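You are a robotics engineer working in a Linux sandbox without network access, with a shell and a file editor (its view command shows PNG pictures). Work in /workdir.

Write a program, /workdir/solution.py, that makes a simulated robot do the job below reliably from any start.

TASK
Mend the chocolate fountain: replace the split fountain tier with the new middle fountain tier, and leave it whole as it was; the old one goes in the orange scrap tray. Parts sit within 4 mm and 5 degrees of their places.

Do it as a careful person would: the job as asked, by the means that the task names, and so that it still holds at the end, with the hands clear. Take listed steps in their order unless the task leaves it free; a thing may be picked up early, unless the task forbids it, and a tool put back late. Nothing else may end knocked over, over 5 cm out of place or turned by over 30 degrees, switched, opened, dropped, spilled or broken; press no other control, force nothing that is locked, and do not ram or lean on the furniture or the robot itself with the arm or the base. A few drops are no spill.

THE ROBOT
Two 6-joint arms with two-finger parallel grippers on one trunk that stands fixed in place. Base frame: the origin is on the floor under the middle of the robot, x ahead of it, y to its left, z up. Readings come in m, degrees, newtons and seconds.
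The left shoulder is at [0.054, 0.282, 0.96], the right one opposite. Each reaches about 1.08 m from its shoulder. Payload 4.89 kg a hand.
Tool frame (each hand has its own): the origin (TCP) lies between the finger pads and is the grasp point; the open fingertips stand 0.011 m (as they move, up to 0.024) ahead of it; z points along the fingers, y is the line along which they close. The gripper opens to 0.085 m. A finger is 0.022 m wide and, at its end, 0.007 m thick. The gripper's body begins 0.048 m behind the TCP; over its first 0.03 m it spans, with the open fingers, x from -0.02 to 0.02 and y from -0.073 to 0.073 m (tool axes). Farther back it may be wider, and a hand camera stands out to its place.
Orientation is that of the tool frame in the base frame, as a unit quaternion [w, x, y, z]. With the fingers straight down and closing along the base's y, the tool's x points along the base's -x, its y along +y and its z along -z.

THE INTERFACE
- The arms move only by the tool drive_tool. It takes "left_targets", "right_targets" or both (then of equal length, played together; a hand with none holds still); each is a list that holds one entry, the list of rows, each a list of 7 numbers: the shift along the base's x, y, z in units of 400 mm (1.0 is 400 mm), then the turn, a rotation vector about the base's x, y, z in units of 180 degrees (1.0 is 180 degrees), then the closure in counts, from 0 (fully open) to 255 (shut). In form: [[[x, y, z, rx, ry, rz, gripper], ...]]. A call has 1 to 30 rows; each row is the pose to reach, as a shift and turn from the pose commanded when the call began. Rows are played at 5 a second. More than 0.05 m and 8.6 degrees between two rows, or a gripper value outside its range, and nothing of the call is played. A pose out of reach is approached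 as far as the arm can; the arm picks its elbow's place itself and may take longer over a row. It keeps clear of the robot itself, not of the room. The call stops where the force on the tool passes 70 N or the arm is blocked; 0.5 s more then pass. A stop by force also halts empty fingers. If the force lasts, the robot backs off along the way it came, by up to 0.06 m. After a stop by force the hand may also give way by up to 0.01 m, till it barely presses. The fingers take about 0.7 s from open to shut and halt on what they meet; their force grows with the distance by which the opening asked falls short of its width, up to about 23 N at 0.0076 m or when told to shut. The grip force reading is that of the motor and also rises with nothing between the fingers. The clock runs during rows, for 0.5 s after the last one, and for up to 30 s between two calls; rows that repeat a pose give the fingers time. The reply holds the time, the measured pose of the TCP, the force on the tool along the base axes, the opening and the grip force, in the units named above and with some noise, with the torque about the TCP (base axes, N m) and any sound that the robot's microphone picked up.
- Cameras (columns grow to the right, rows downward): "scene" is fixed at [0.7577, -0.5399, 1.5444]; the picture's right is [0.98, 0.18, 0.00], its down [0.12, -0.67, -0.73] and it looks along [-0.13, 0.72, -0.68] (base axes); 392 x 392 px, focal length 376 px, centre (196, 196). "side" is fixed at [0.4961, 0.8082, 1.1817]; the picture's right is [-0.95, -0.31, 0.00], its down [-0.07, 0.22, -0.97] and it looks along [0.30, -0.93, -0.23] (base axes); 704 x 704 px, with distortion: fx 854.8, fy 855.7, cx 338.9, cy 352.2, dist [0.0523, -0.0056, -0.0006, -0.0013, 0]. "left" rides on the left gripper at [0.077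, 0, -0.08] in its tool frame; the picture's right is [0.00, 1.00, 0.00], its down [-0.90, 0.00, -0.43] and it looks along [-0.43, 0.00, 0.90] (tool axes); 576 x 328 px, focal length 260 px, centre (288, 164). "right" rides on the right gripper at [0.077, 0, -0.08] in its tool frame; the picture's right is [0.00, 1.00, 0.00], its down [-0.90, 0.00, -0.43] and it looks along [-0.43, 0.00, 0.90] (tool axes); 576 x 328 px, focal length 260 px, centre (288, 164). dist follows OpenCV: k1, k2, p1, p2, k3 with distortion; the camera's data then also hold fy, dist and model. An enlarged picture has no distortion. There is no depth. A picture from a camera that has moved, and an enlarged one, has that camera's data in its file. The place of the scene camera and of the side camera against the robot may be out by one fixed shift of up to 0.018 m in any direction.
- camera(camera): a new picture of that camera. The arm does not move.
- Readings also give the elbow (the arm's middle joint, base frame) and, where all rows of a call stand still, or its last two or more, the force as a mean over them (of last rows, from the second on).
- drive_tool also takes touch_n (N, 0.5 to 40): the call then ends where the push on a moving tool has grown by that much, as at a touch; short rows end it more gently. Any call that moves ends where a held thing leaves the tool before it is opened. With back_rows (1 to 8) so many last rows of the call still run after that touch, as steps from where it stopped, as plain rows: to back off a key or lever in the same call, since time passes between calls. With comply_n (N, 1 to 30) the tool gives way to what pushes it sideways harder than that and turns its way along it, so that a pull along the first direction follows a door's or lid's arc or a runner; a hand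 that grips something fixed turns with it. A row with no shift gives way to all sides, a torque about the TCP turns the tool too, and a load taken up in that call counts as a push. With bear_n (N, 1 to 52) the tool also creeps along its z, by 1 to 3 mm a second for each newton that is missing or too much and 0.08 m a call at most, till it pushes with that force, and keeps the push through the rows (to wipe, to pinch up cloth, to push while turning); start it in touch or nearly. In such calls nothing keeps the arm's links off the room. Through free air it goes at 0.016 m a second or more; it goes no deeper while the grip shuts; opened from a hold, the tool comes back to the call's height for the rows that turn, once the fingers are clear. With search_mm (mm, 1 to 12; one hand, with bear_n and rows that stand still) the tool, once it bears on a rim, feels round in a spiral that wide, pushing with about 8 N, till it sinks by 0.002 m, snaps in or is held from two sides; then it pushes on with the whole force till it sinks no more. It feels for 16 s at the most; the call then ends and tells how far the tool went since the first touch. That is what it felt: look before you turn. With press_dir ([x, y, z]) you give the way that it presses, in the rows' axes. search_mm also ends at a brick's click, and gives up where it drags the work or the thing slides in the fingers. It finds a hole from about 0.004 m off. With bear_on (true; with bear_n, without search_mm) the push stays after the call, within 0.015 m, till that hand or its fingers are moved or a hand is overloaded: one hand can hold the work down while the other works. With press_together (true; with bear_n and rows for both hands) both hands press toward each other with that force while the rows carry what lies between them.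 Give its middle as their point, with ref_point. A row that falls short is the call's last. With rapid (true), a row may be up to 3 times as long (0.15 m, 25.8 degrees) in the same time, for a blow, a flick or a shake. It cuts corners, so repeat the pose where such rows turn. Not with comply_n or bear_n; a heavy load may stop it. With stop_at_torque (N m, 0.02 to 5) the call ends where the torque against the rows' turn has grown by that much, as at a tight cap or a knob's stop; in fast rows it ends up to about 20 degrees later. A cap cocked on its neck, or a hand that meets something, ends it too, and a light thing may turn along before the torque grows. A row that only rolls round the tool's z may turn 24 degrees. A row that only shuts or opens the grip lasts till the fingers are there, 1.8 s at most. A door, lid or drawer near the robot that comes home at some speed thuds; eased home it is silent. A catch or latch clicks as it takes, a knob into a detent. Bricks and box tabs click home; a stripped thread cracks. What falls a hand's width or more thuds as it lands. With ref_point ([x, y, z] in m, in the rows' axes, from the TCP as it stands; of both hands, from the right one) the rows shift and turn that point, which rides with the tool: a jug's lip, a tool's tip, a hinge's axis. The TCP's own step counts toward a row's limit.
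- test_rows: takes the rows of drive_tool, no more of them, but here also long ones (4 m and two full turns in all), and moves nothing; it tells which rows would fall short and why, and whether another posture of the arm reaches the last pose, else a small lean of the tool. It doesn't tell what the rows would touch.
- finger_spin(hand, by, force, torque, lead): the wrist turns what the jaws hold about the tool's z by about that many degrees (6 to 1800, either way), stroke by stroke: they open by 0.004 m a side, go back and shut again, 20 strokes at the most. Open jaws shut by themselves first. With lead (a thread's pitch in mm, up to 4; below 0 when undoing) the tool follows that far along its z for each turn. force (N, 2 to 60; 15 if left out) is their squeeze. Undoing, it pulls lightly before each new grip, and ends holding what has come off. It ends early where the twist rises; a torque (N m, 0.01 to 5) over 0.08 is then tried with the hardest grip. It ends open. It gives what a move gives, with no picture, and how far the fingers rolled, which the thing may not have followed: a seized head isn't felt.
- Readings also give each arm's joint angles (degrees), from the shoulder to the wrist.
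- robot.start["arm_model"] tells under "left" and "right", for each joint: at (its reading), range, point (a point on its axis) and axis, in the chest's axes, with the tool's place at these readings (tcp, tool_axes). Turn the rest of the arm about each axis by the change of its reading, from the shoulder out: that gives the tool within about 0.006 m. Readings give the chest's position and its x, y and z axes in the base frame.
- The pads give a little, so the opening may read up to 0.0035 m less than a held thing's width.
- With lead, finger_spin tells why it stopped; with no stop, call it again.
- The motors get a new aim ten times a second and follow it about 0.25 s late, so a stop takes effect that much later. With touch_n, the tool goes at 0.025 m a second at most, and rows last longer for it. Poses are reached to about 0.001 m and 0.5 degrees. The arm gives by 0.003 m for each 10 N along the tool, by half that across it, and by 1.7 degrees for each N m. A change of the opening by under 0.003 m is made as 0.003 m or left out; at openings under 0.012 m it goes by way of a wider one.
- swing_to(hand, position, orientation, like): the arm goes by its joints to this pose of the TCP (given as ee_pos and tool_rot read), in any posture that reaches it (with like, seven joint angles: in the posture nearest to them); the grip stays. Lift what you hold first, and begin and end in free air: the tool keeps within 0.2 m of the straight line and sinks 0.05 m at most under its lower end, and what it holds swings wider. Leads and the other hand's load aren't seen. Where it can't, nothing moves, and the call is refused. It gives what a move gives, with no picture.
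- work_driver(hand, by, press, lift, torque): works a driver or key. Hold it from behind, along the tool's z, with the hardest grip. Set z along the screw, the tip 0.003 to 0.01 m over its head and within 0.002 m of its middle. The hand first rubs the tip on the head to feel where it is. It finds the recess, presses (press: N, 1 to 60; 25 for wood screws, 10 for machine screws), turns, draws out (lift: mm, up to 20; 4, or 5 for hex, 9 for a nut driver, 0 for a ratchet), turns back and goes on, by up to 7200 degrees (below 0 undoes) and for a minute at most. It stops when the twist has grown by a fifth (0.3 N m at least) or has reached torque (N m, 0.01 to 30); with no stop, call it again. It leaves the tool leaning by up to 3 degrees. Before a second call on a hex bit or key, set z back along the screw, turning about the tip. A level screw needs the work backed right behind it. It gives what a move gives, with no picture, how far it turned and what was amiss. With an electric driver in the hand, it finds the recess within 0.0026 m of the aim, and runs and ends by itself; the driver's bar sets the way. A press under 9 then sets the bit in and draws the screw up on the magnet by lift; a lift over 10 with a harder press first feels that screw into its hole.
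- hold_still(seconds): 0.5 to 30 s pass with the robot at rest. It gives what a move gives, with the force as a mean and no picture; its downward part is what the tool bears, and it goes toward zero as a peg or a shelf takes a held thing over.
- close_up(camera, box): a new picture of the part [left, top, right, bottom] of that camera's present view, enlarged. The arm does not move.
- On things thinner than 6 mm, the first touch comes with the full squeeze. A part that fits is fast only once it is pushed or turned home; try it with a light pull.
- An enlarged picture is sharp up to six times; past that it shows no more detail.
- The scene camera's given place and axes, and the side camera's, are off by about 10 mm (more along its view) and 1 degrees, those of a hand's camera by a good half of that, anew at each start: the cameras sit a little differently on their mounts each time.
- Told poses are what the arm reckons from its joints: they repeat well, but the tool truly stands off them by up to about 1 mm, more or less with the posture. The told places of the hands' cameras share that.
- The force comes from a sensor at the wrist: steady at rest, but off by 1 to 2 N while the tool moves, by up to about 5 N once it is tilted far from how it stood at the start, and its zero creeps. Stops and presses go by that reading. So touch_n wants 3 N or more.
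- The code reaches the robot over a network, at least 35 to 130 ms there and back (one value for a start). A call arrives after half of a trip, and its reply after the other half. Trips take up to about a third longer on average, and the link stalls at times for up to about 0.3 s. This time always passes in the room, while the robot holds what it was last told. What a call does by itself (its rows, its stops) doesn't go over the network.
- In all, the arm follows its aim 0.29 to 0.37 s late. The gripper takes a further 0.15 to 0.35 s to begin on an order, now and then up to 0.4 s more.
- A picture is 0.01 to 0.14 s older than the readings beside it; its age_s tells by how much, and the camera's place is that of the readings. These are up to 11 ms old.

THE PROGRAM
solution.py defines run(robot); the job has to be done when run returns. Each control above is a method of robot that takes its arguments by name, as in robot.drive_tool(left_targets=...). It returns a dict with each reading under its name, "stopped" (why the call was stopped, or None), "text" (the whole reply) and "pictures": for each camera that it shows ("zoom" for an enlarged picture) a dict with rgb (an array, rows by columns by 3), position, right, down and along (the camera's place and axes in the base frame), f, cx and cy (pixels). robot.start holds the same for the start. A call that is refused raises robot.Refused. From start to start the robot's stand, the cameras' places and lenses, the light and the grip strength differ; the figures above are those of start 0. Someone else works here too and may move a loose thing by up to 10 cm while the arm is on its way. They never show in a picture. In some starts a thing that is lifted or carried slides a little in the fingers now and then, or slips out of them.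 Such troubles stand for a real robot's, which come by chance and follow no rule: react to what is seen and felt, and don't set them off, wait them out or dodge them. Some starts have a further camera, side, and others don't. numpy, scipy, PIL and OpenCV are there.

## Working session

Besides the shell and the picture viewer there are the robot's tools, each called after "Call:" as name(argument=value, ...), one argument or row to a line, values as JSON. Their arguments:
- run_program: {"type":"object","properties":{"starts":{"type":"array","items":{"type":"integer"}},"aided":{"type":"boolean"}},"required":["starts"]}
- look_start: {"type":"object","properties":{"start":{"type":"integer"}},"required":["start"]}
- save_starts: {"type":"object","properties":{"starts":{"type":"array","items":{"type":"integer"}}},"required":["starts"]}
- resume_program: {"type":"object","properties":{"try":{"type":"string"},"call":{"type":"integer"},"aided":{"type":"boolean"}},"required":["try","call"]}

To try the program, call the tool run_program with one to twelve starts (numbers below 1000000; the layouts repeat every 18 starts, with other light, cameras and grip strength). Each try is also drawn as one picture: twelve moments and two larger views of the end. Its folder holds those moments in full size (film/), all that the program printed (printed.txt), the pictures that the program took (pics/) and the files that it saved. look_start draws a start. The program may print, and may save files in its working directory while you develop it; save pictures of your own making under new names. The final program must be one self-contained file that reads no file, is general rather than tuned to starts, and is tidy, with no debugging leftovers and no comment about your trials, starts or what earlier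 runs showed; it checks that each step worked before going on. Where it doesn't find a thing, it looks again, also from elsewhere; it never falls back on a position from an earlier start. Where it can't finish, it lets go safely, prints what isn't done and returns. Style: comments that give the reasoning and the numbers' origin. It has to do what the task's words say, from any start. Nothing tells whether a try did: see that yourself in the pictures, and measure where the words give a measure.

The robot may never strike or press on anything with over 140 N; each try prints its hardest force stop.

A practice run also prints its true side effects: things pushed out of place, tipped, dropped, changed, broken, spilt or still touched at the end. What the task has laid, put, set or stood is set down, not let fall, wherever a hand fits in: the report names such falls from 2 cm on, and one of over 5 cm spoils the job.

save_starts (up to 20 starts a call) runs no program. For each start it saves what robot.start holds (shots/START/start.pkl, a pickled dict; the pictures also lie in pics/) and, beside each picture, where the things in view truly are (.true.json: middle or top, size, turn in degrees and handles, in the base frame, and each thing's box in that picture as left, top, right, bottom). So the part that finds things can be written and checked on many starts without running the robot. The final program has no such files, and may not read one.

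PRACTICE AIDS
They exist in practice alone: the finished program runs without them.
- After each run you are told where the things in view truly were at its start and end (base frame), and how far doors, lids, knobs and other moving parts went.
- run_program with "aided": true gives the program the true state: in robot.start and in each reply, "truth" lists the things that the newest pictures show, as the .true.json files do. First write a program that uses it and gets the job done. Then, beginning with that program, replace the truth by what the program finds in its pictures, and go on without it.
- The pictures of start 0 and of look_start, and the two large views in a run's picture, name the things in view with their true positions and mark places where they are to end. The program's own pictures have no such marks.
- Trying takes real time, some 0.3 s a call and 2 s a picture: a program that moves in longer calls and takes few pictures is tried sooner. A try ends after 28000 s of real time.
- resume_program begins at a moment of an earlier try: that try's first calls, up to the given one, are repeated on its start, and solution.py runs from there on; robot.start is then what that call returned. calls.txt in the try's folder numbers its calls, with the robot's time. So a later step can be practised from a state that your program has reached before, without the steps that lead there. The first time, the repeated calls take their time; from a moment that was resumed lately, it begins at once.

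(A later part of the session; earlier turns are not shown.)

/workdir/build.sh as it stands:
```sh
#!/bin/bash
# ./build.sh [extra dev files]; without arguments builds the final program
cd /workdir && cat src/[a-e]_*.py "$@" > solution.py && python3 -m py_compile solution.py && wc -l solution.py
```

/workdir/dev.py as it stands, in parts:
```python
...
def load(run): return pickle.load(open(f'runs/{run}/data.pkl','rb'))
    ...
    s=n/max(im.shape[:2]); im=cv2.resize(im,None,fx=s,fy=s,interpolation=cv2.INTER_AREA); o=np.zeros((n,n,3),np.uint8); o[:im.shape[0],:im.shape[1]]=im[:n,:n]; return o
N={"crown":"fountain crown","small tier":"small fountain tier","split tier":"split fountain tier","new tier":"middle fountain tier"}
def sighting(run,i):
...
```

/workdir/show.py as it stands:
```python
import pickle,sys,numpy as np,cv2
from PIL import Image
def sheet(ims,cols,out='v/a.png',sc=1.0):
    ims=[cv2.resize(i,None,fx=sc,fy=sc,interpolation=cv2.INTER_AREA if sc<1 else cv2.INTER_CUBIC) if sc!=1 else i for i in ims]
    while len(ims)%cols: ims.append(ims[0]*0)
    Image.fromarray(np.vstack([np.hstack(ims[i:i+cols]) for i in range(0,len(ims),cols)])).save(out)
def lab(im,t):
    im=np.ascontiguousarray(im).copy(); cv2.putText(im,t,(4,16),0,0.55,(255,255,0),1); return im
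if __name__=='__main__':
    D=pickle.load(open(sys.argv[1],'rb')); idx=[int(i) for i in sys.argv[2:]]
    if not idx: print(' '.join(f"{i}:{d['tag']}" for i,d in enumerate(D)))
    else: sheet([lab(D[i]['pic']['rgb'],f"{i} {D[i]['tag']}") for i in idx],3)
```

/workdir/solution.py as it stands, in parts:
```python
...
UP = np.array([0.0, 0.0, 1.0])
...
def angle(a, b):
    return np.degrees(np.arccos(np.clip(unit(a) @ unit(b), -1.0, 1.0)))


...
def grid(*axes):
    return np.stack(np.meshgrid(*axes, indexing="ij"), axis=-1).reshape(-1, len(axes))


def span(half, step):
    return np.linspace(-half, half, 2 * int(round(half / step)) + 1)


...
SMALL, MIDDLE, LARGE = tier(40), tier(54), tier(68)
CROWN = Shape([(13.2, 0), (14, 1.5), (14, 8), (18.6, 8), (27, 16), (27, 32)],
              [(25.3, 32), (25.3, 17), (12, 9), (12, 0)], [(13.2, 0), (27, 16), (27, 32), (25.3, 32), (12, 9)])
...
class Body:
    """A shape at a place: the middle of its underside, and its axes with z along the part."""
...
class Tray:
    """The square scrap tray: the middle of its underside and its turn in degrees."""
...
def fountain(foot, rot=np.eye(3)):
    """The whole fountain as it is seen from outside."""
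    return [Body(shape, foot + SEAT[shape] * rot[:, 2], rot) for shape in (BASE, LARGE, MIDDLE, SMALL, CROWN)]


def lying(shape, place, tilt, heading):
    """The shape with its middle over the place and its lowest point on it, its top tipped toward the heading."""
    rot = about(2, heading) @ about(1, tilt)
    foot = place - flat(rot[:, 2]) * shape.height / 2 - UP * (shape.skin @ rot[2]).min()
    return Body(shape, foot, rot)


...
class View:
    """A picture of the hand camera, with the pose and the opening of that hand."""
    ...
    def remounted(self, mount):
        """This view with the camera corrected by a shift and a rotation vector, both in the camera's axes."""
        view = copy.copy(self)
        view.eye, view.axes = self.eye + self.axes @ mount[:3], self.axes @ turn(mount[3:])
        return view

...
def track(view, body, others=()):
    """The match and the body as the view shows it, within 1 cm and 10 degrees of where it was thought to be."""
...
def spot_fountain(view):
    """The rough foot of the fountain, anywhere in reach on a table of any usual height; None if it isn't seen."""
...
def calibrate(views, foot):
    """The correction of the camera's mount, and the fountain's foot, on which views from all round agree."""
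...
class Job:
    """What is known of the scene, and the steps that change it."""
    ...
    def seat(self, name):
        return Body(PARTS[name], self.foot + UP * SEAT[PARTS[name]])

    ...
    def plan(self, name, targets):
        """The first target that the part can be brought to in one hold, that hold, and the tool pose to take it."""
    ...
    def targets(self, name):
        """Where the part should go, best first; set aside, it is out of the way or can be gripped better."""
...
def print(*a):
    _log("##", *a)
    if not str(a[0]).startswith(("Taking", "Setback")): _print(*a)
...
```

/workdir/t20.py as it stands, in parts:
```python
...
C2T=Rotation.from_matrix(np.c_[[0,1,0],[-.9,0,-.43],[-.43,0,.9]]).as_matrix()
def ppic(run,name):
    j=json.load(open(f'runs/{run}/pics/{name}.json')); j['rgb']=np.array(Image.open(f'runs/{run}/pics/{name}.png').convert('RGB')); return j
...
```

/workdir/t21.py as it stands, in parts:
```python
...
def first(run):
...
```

```bash
cd /workdir && cat > t26.py <<'EOF'
from dev import *
class R: start=pickle.load(open('shots/3089/start.pkl','rb'))
j=Job(R); F=j.foot=np.array([.84,.17,.749]); j.tray=Tray(np.array([.875,-.165,.749]),0)
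j.places=(F+grid(span(.25,.005),span(.5,.005),[0.])).reshape(101,-1,3); j.room=np.full(j.places.shape[:2],.1)
j.parts.update({'new tier':j.seat('new tier'),'split tier':Body(MIDDLE,j.tray.foot+.004*UP),'crown':Body(CROWN,[.84,.345,.749]),'small tier':lying(SMALL,np.array([.864,.398,.749]),110,248)})
for k in range(4):
    t,h,p,tool=j.plan('small tier',j.targets('small tier')); print(k,'width',h.width,'at',p,'->',t.middle); j.blocked.append((p,tool))
EOF
python3 t26.py; ./build.sh; awk 'length>120 {print FNR": "length}' solution.py; grep -cE "DEV|_log|pickle|truth" solution.py; md5sum solution.py; cp solution.py final_candidate.py
```

```text
0 width 0.038 at [0.8572 0.3812 0.778 ] -> [0.84 0.17 0.96]
1 width 0.038 at [0.8544 0.3824 0.7831] -> [0.84 0.17 0.96]
2 width 0.003 at [0.8621 0.4237 0.831 ] -> [0.84   0.465  0.7767]
3 width 0.003 at [0.8488 0.4319 0.8239] -> [0.84   0.465  0.7767]
1354 solution.py
0
05e524e93a341c84c7e61ae7d6f7c6c8  solution.py
```

Call:
run_program(
  starts=[40100,40101,40102,40103,40104,40105,40106,40107,40108,40109,40110,40111],
)

```text
start 40100: the program ran to its end; ended at 184 s after 112 calls; force stops 0; side effects: none; picture: runs/032_start40100/film.png
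truly, at the start (base frame, m): large fountain tier middle [0.84, 0.17, 0.868], turned -90.0 degrees; middle fountain tier middle [0.725, -0.03, 0.776], turned -90.0 degrees; small fountain tier middle [0.84, 0.17, 0.96], turned -90.0 degrees; fountain auger middle [0.84, 0.17, 0.911], turned -90.0 degrees; fountain crown middle [0.84, 0.17, 0.995], turned -90.0 degrees; split fountain tier middle [0.84, 0.17, 0.914], turned -90.0 degrees; orange scrap tray top [0.875, -0.165, 0.753], turned -90.0 degrees
truly, at the end (base frame, m): large fountain tier middle [0.84, 0.17, 0.868], turned -90.0 degrees; middle fountain tier middle [0.841, 0.17, 0.914], turned -91.0 degrees; small fountain tier middle [0.84, 0.17, 0.96], turned -90.0 degrees; fountain auger middle [0.84, 0.17, 0.911], turned -90.0 degrees; fountain crown middle [0.84, 0.169, 0.995], turned -90.0 degrees; split fountain tier middle [0.877, -0.165, 0.78], turned -105.0 degrees; orange scrap tray top [0.875, -0.165, 0.753], turned -90.0 degrees
Taking the crown.
Taking the small tier.
Taking the split tier.
Taking the new tier.
Taking the small tier.
Taking the crown.
The fountain is whole and the split tier is in the tray.

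start 40101: the program ran to its end; ended at 184 s after 112 calls; force stops 0; side effects: none; picture: runs/032_start40101/film.png
truly, at the start (base frame, m): large fountain tier middle [0.84, 0.22, 0.868], turned -90.0 degrees; middle fountain tier middle [0.725, 0.02, 0.776], turned -90.0 degrees; small fountain tier middle [0.84, 0.22, 0.96], turned -90.0 degrees; fountain auger middle [0.84, 0.22, 0.911], turned -90.0 degrees; fountain crown middle [0.84, 0.22, 0.995], turned -90.0 degrees; split fountain tier middle [0.84, 0.22, 0.914], turned -90.0 degrees; orange scrap tray top [0.875, -0.115, 0.753], turned -90.0 degrees
truly, at the end (base frame, m): large fountain tier middle [0.84, 0.22, 0.868], turned -90.0 degrees; middle fountain tier middle [0.84, 0.22, 0.914], turned -94.0 degrees; small fountain tier middle [0.839, 0.22, 0.96], turned -90.0 degrees; fountain auger middle [0.84, 0.22, 0.911], turned -90.0 degrees; fountain crown middle [0.84, 0.22, 0.995], turned -88.0 degrees; split fountain tier middle [0.874, -0.118, 0.78], turned -105.0 degrees; orange scrap tray top [0.875, -0.115, 0.753], turned -90.0 degrees
Taking the crown.
Taking the small tier.
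Taking the split tier.
Taking the new tier.
Taking the small tier.
Taking the crown.
The fountain is whole and the split tier is in the tray.

start 40102: the program ran to its end; ended at 180 s after 112 calls; force stops 0; side effects: none; picture: runs/032_start40102/film.png
truly, at the start (base frame, m): large fountain tier middle [0.84, 0.12, 0.868], turned -90.0 degrees; middle fountain tier middle [0.725, -0.08, 0.776], turned -90.0 degrees; small fountain tier middle [0.84, 0.12, 0.96], turned -90.0 degrees; fountain auger middle [0.84, 0.12, 0.911], turned -90.0 degrees; fountain crown middle [0.84, 0.12, 0.995], turned -90.0 degrees; split fountain tier middle [0.84, 0.12, 0.914], turned -90.0 degrees; orange scrap tray top [0.875, -0.215, 0.753], turned -90.0 degrees
truly, at the end (base frame, m): large fountain tier middle [0.84, 0.12, 0.868], turned -90.0 degrees; middle fountain tier middle [0.84, 0.121, 0.914], turned -90.0 degrees; small fountain tier middle [0.84, 0.121, 0.96], turned -89.0 degrees; fountain auger middle [0.84, 0.12, 0.911], turned -91.0 degrees; fountain crown middle [0.84, 0.12, 0.995], turned -89.0 degrees; split fountain tier middle [0.878, -0.214, 0.78], turned -97.0 degrees; orange scrap tray top [0.875, -0.215, 0.753], turned -90.0 degrees
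Taking the crown.
Taking the small tier.
Taking the split tier.
Taking the new tier.
Taking the small tier.
Taking the crown.
The fountain is whole and the split tier is in the tray.

start 40103: the program ran to its end; ended at 232 s after 134 calls; force stops 0; side effects: none; picture: runs/032_start40103/film.png
truly, at the start (base frame, m): large fountain tier middle [0.84, 0.17, 0.868], turned -90.0 degrees; middle fountain tier middle [0.725, -0.03, 0.776], turned -90.0 degrees; small fountain tier middle [0.84, 0.17, 0.96], turned -90.0 degrees; fountain auger middle [0.84, 0.17, 0.911], turned -90.0 degrees; fountain crown middle [0.84, 0.17, 0.995], turned -90.0 degrees; split fountain tier middle [0.84, 0.17, 0.914], turned -90.0 degrees; orange scrap tray top [0.875, -0.165, 0.753], turned -90.0 degrees
truly, at the end (base frame, m): large fountain tier middle [0.84, 0.17, 0.868], turned -90.0 degrees; middle fountain tier middle [0.84, 0.17, 0.914], turned -90.0 degrees; small fountain tier middle [0.84, 0.17, 0.96], turned -90.0 degrees; fountain auger middle [0.84, 0.17, 0.911], turned -90.0 degrees; fountain crown middle [0.839, 0.169, 0.995], turned -88.0 degrees; split fountain tier middle [0.876, -0.166, 0.78], turned -101.0 degrees; orange scrap tray top [0.875, -0.165, 0.753], turned -90.0 degrees
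Taking the crown.
Setback: it slipped out of the fingers.
Taking the crown.
Taking the small tier.
Taking the split tier.
Taking the new tier.
Taking the small tier.
Taking the crown.
The fountain is whole and the split tier is in the tray.

start 40104: the program ran to its end; ended at 247 s after 146 calls; force stops 0; side effects: none; picture: runs/032_start40104/film.png
truly, at the start (base frame, m): large fountain tier middle [0.84, 0.22, 0.868], turned -90.0 degrees; middle fountain tier middle [0.725, 0.02, 0.776], turned -90.0 degrees; small fountain tier middle [0.84, 0.22, 0.96], turned -90.0 degrees; fountain auger middle [0.84, 0.22, 0.911], turned -90.0 degrees; fountain crown middle [0.84, 0.22, 0.995], turned -90.0 degrees; split fountain tier middle [0.84, 0.22, 0.914], turned -90.0 degrees; orange scrap tray top [0.875, -0.115, 0.753], turned -90.0 degrees
truly, at the end (base frame, m): large fountain tier middle [0.84, 0.22, 0.868], turned -90.0 degrees; middle fountain tier middle [0.84, 0.221, 0.914], turned -87.0 degrees; small fountain tier middle [0.84, 0.22, 0.96], turned -89.0 degrees; fountain auger middle [0.84, 0.22, 0.911], turned -90.0 degrees; fountain crown middle [0.84, 0.22, 0.995], turned -86.0 degrees; split fountain tier middle [0.876, -0.116, 0.78], turned -104.0 degrees; orange scrap tray top [0.875, -0.115, 0.753], turned -90.0 degrees
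Taking the crown.
Setback: it slipped out of the fingers.
Taking the crown.
Taking the small tier.
Setback: it slipped out of the fingers.
Taking the small tier.
Taking the split tier.
Taking the new tier.
Taking the small tier.
Taking the crown.
The fountain is whole and the split tier is in the tray.

start 40105: the program ran to its end; ended at 206 s after 129 calls; force stops 0; side effects: none; picture: runs/032_start40105/film.png
truly, at the start (base frame, m): large fountain tier middle [0.84, 0.12, 0.868], turned -90.0 degrees; middle fountain tier middle [0.725, -0.08, 0.776], turned -90.0 degrees; small fountain tier middle [0.84, 0.12, 0.96], turned -90.0 degrees; fountain auger middle [0.84, 0.12, 0.911], turned -90.0 degrees; fountain crown middle [0.84, 0.12, 0.995], turned -90.0 degrees; split fountain tier middle [0.84, 0.12, 0.914], turned -90.0 degrees; orange scrap tray top [0.875, -0.215, 0.753], turned -90.0 degrees
truly, at the end (base frame, m): large fountain tier middle [0.84, 0.12, 0.868], turned -90.0 degrees; middle fountain tier middle [0.839, 0.119, 0.914], turned -90.0 degrees; small fountain tier middle [0.839, 0.119, 0.96], turned -65.0 degrees; fountain auger middle [0.84, 0.12, 0.911], turned -90.0 degrees; fountain crown middle [0.84, 0.119, 0.995], turned -89.0 degrees; split fountain tier middle [0.872, -0.219, 0.78], turned -97.0 degrees; orange scrap tray top [0.875, -0.215, 0.753], turned -90.0 degrees
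Taking the crown.
Taking the small tier.
Setback: it slipped out of the fingers.
Taking the split tier.
Taking the new tier.
Taking the small tier.
Taking the crown.
The fountain is whole and the split tier is in the tray.

start 40106: the program ran to its end; ended at 179 s after 113 calls; force stops 0; side effects: none; picture: runs/032_start40106/film.png
truly, at the start (base frame, m): large fountain tier middle [0.84, 0.17, 0.868], turned -90.0 degrees; middle fountain tier middle [0.725, -0.03, 0.776], turned -90.0 degrees; small fountain tier middle [0.84, 0.17, 0.96], turned -90.0 degrees; fountain auger middle [0.84, 0.17, 0.911], turned -90.0 degrees; fountain crown middle [0.84, 0.17, 0.995], turned -90.0 degrees; split fountain tier middle [0.84, 0.17, 0.914], turned -90.0 degrees; orange scrap tray top [0.875, -0.165, 0.753], turned -90.0 degrees
truly, at the end (base frame, m): large fountain tier middle [0.84, 0.17, 0.868], turned -90.0 degrees; middle fountain tier middle [0.841, 0.17, 0.914], turned -90.0 degrees; small fountain tier middle [0.84, 0.17, 0.96], turned -90.0 degrees; fountain auger middle [0.84, 0.17, 0.911], turned -90.0 degrees; fountain crown middle [0.84, 0.171, 0.995], turned -90.0 degrees; split fountain tier middle [0.876, -0.167, 0.78], turned -105.0 degrees; orange scrap tray top [0.875, -0.165, 0.753], turned -90.0 degrees
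Taking the crown.
Taking the small tier.
Taking the split tier.
Taking the new tier.
Taking the small tier.
Taking the crown.
The fountain is whole and the split tier is in the tray.

start 40107: the program ran to its end; ended at 176 s after 112 calls; force stops 0; side effects: none; picture: runs/032_start40107/film.png
truly, at the start (base frame, m): large fountain tier middle [0.84, 0.22, 0.868], turned -90.0 degrees; middle fountain tier middle [0.725, 0.02, 0.776], turned -90.0 degrees; small fountain tier middle [0.84, 0.22, 0.96], turned -90.0 degrees; fountain auger middle [0.84, 0.22, 0.911], turned -90.0 degrees; fountain crown middle [0.84, 0.22, 0.995], turned -90.0 degrees; split fountain tier middle [0.84, 0.22, 0.914], turned -90.0 degrees; orange scrap tray top [0.875, -0.115, 0.753], turned -90.0 degrees
truly, at the end (base frame, m): large fountain tier middle [0.84, 0.22, 0.868], turned -90.0 degrees; middle fountain tier middle [0.84, 0.22, 0.914], turned -90.0 degrees; small fountain tier middle [0.84, 0.22, 0.96], turned -89.0 degrees; fountain auger middle [0.839, 0.22, 0.911], turned -93.0 degrees; fountain crown middle [0.84, 0.22, 0.995], turned -89.0 degrees; split fountain tier middle [0.876, -0.116, 0.78], turned -104.0 degrees; orange scrap tray top [0.875, -0.115, 0.753], turned -90.0 degrees
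Taking the crown.
Taking the small tier.
Taking the split tier.
Taking the new tier.
Taking the small tier.
Taking the crown.
The fountain is whole and the split tier is in the tray.

start 40108: the program ran to its end; ended at 190 s after 112 calls; force stops 0; side effects: none; picture: runs/032_start40108/film.png
truly, at the start (base frame, m): large fountain tier middle [0.84, 0.12, 0.868], turned -90.0 degrees; middle fountain tier middle [0.725, -0.08, 0.776], turned -90.0 degrees; small fountain tier middle [0.84, 0.12, 0.96], turned -90.0 degrees; fountain auger middle [0.84, 0.12, 0.911], turned -90.0 degrees; fountain crown middle [0.84, 0.12, 0.995], turned -90.0 degrees; split fountain tier middle [0.84, 0.12, 0.914], turned -90.0 degrees; orange scrap tray top [0.875, -0.215, 0.753], turned -90.0 degrees
truly, at the end (base frame, m): large fountain tier middle [0.84, 0.12, 0.868], turned -90.0 degrees; middle fountain tier middle [0.84, 0.12, 0.914], turned -90.0 degrees; small fountain tier middle [0.839, 0.12, 0.96], turned -88.0 degrees; fountain auger middle [0.84, 0.12, 0.911], turned -90.0 degrees; fountain crown middle [0.84, 0.121, 0.995], turned -88.0 degrees; split fountain tier middle [0.876, -0.216, 0.78], turned -96.0 degrees; orange scrap tray top [0.875, -0.215, 0.753], turned -90.0 degrees
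Taking the crown.
Taking the small tier.
Taking the split tier.
Taking the new tier.
Taking the small tier.
Taking the crown.
The fountain is whole and the split tier is in the tray.

start 40109: the program ran to its end; ended at 187 s after 112 calls; force stops 0; side effects: none; picture: runs/032_start40109/film.png
truly, at the start (base frame, m): large fountain tier middle [0.84, 0.17, 0.868], turned -90.0 degrees; middle fountain tier middle [0.725, -0.03, 0.776], turned -90.0 degrees; small fountain tier middle [0.84, 0.17, 0.96], turned -90.0 degrees; fountain auger middle [0.84, 0.17, 0.911], turned -90.0 degrees; fountain crown middle [0.84, 0.17, 0.995], turned -90.0 degrees; split fountain tier middle [0.84, 0.17, 0.914], turned -90.0 degrees; orange scrap tray top [0.875, -0.165, 0.753], turned -90.0 degrees
truly, at the end (base frame, m): large fountain tier middle [0.84, 0.17, 0.868], turned -90.0 degrees; middle fountain tier middle [0.84, 0.17, 0.914], turned -91.0 degrees; small fountain tier middle [0.84, 0.17, 0.96], turned -90.0 degrees; fountain auger middle [0.84, 0.17, 0.911], turned -90.0 degrees; fountain crown middle [0.84, 0.17, 0.995], turned -89.0 degrees; split fountain tier middle [0.875, -0.164, 0.78], turned -105.0 degrees; orange scrap tray top [0.875, -0.165, 0.753], turned -90.0 degrees
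Taking the crown.
Taking the small tier.
Taking the split tier.
Taking the new tier.
Taking the small tier.
Taking the crown.
The fountain is whole and the split tier is in the tray.

start 40110: the program ran to its end; ended at 214 s after 125 calls; force stops 0; side effects: none; picture: runs/032_start40110/film.png
truly, at the start (base frame, m): large fountain tier middle [0.84, 0.22, 0.868], turned -90.0 degrees; middle fountain tier middle [0.725, 0.02, 0.776], turned -90.0 degrees; small fountain tier middle [0.84, 0.22, 0.96], turned -90.0 degrees; fountain auger middle [0.84, 0.22, 0.911], turned -90.0 degrees; fountain crown middle [0.84, 0.22, 0.995], turned -90.0 degrees; split fountain tier middle [0.84, 0.22, 0.914], turned -90.0 degrees; orange scrap tray top [0.875, -0.115, 0.753], turned -90.0 degrees
truly, at the end (base frame, m): large fountain tier middle [0.84, 0.22, 0.868], turned -90.0 degrees; middle fountain tier middle [0.84, 0.22, 0.914], turned -91.0 degrees; small fountain tier middle [0.839, 0.22, 0.96], turned -89.0 degrees; fountain auger middle [0.84, 0.22, 0.911], turned -90.0 degrees; fountain crown middle [0.84, 0.22, 0.995], turned -77.0 degrees; split fountain tier middle [0.876, -0.117, 0.78], turned -100.0 degrees; orange scrap tray top [0.875, -0.115, 0.753], turned -90.0 degrees
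Taking the crown.
Setback: it slipped out of the fingers.
Taking the small tier.
Taking the split tier.
Taking the new tier.
Taking the small tier.
Taking the crown.
The fountain is whole and the split tier is in the tray.

start 40111: the program ran to its end; ended at 183 s after 112 calls; force stops 0; side effects: none; picture: runs/032_start40111/film.png
truly, at the start (base frame, m): large fountain tier middle [0.84, 0.12, 0.868], turned -90.0 degrees; middle fountain tier middle [0.725, -0.08, 0.776], turned -90.0 degrees; small fountain tier middle [0.84, 0.12, 0.96], turned -90.0 degrees; fountain auger middle [0.84, 0.12, 0.911], turned -90.0 degrees; fountain crown middle [0.84, 0.12, 0.995], turned -90.0 degrees; split fountain tier middle [0.84, 0.12, 0.914], turned -90.0 degrees; orange scrap tray top [0.875, -0.215, 0.753], turned -90.0 degrees
truly, at the end (base frame, m): large fountain tier middle [0.84, 0.12, 0.868], turned -90.0 degrees; middle fountain tier middle [0.839, 0.121, 0.914], turned -90.0 degrees; small fountain tier middle [0.84, 0.12, 0.96], turned -89.0 degrees; fountain auger middle [0.84, 0.12, 0.911], turned -90.0 degrees; fountain crown middle [0.84, 0.119, 0.995], turned -89.0 degrees; split fountain tier middle [0.879, -0.213, 0.78], turned -97.0 degrees; orange scrap tray top [0.875, -0.215, 0.753], turned -90.0 degrees
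Taking the crown.
Taking the small tier.
Taking the split tier.
Taking the new tier.
Taking the small tier.
Taking the crown.
The fountain is whole and the split tier is in the tray.
```

```bash
cd /workdir && md5sum solution.py && cat > t27.py <<'EOF'
from t21 import *
ims=[]
for s in range(40100,40112):
    run=f'032_start{s}'; V=first(run); foot=spot_fountain(V[0][1]); mount,F=calibrate([v for n,v in V if 'zoom' in n],foot)
    fs=sorted(os.path.basename(f)[:-5] for f in glob.glob(f'runs/{run}/pics/*.json') if 'true' not in f)
    j=ppic(run,fs[-2]); tool=Rotation.from_matrix(np.c_[j['right'],j['down'],j['along']]).as_matrix()@C2T.T; tcp=j['position']-tool@[.077,0,-.08]
    v=View(ppic(run,fs[-1]),tcp,tool,.085).remounted(mount); B=fountain(F)
    print(s,[round(float(angle(track(v,b,[o for o in B if o is not b])[1].axis,UP)),1) for b in B[2:]],end='; ')
    ims.append(lab(v.rgb[::-1,::-1][:,150:430],str(s)))
sheet(ims,6,sc=.75)
EOF
python3 t27.py
```

```text
05e524e93a341c84c7e61ae7d6f7c6c8  solution.py
40100 [0.1, 0.1, 0.3]; 40101 [0.1, 0.1, 0.3]; 40102 [0.1, 0.2, 0.2]; 40103 [0.1, 0.5, 0.2]; 40104 [0.1, 0.2, 0.2]; 40105 [0.1, 0.2, 0.1]; 40106 [0.1, 0.2, 0.1]; 40107 [0.0, 0.3, 0.2]; 40108 [0.1, 0.0, 0.1]; 40109 [0.2, 0.1, 0.0]; 40110 [0.2, 0.1, 0.1]; 40111 [0.0, 0.3, 0.2]; 
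```

View /workdir/v/a.png

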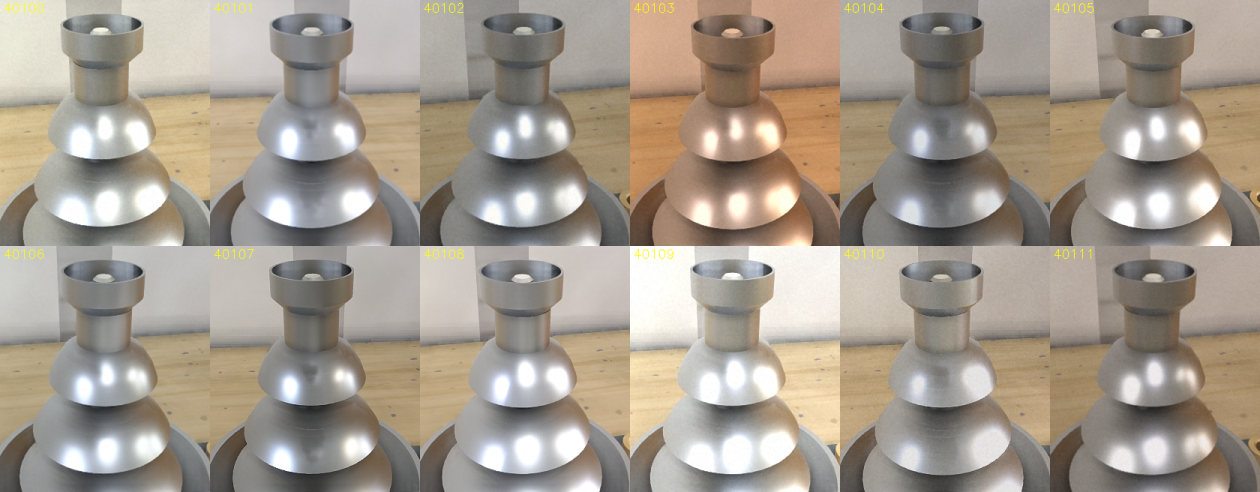

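View /workdir/runs/032_start40104/film.png

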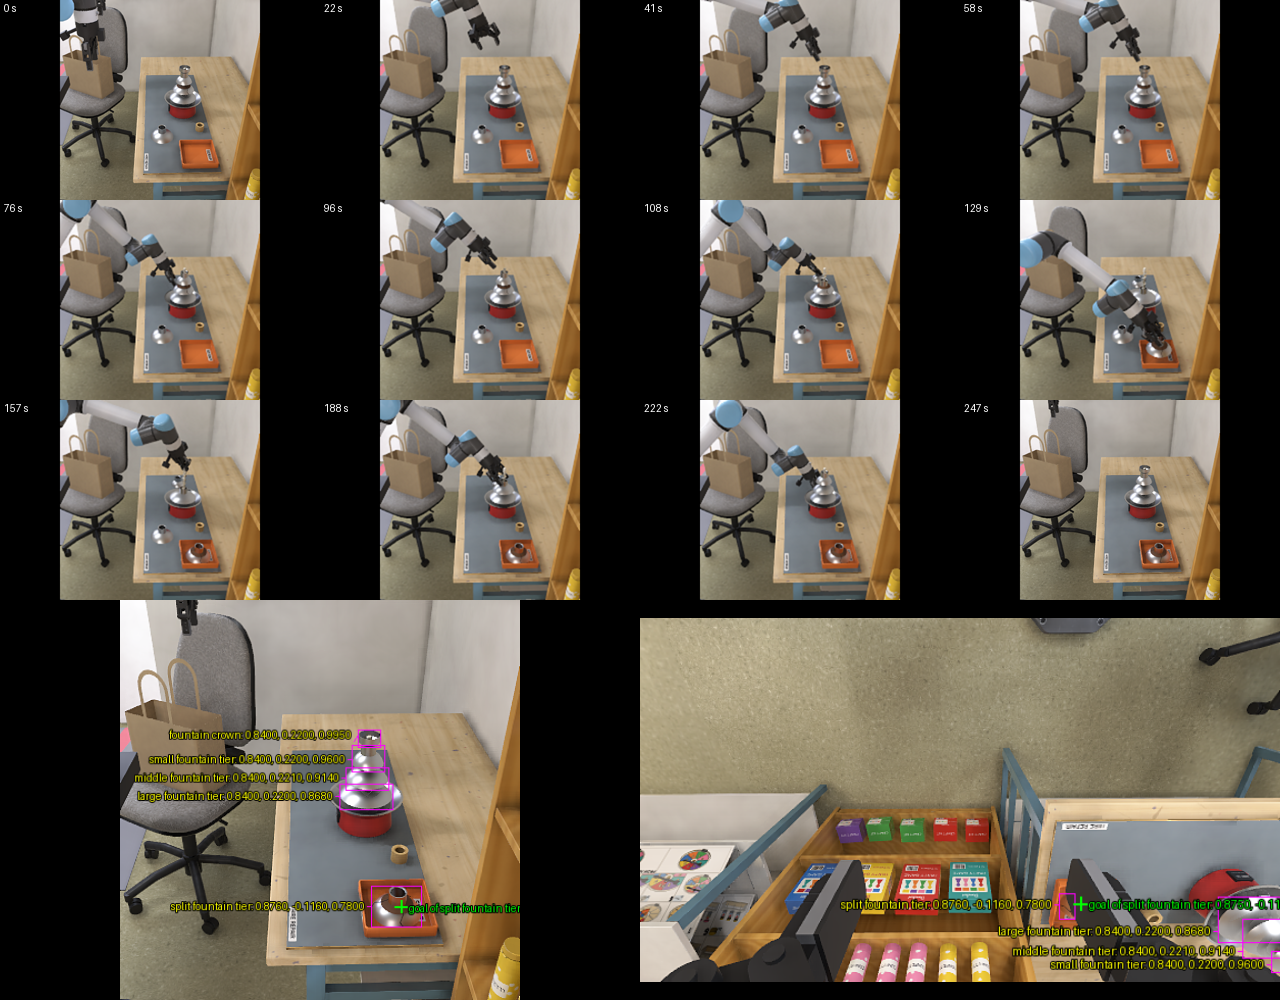

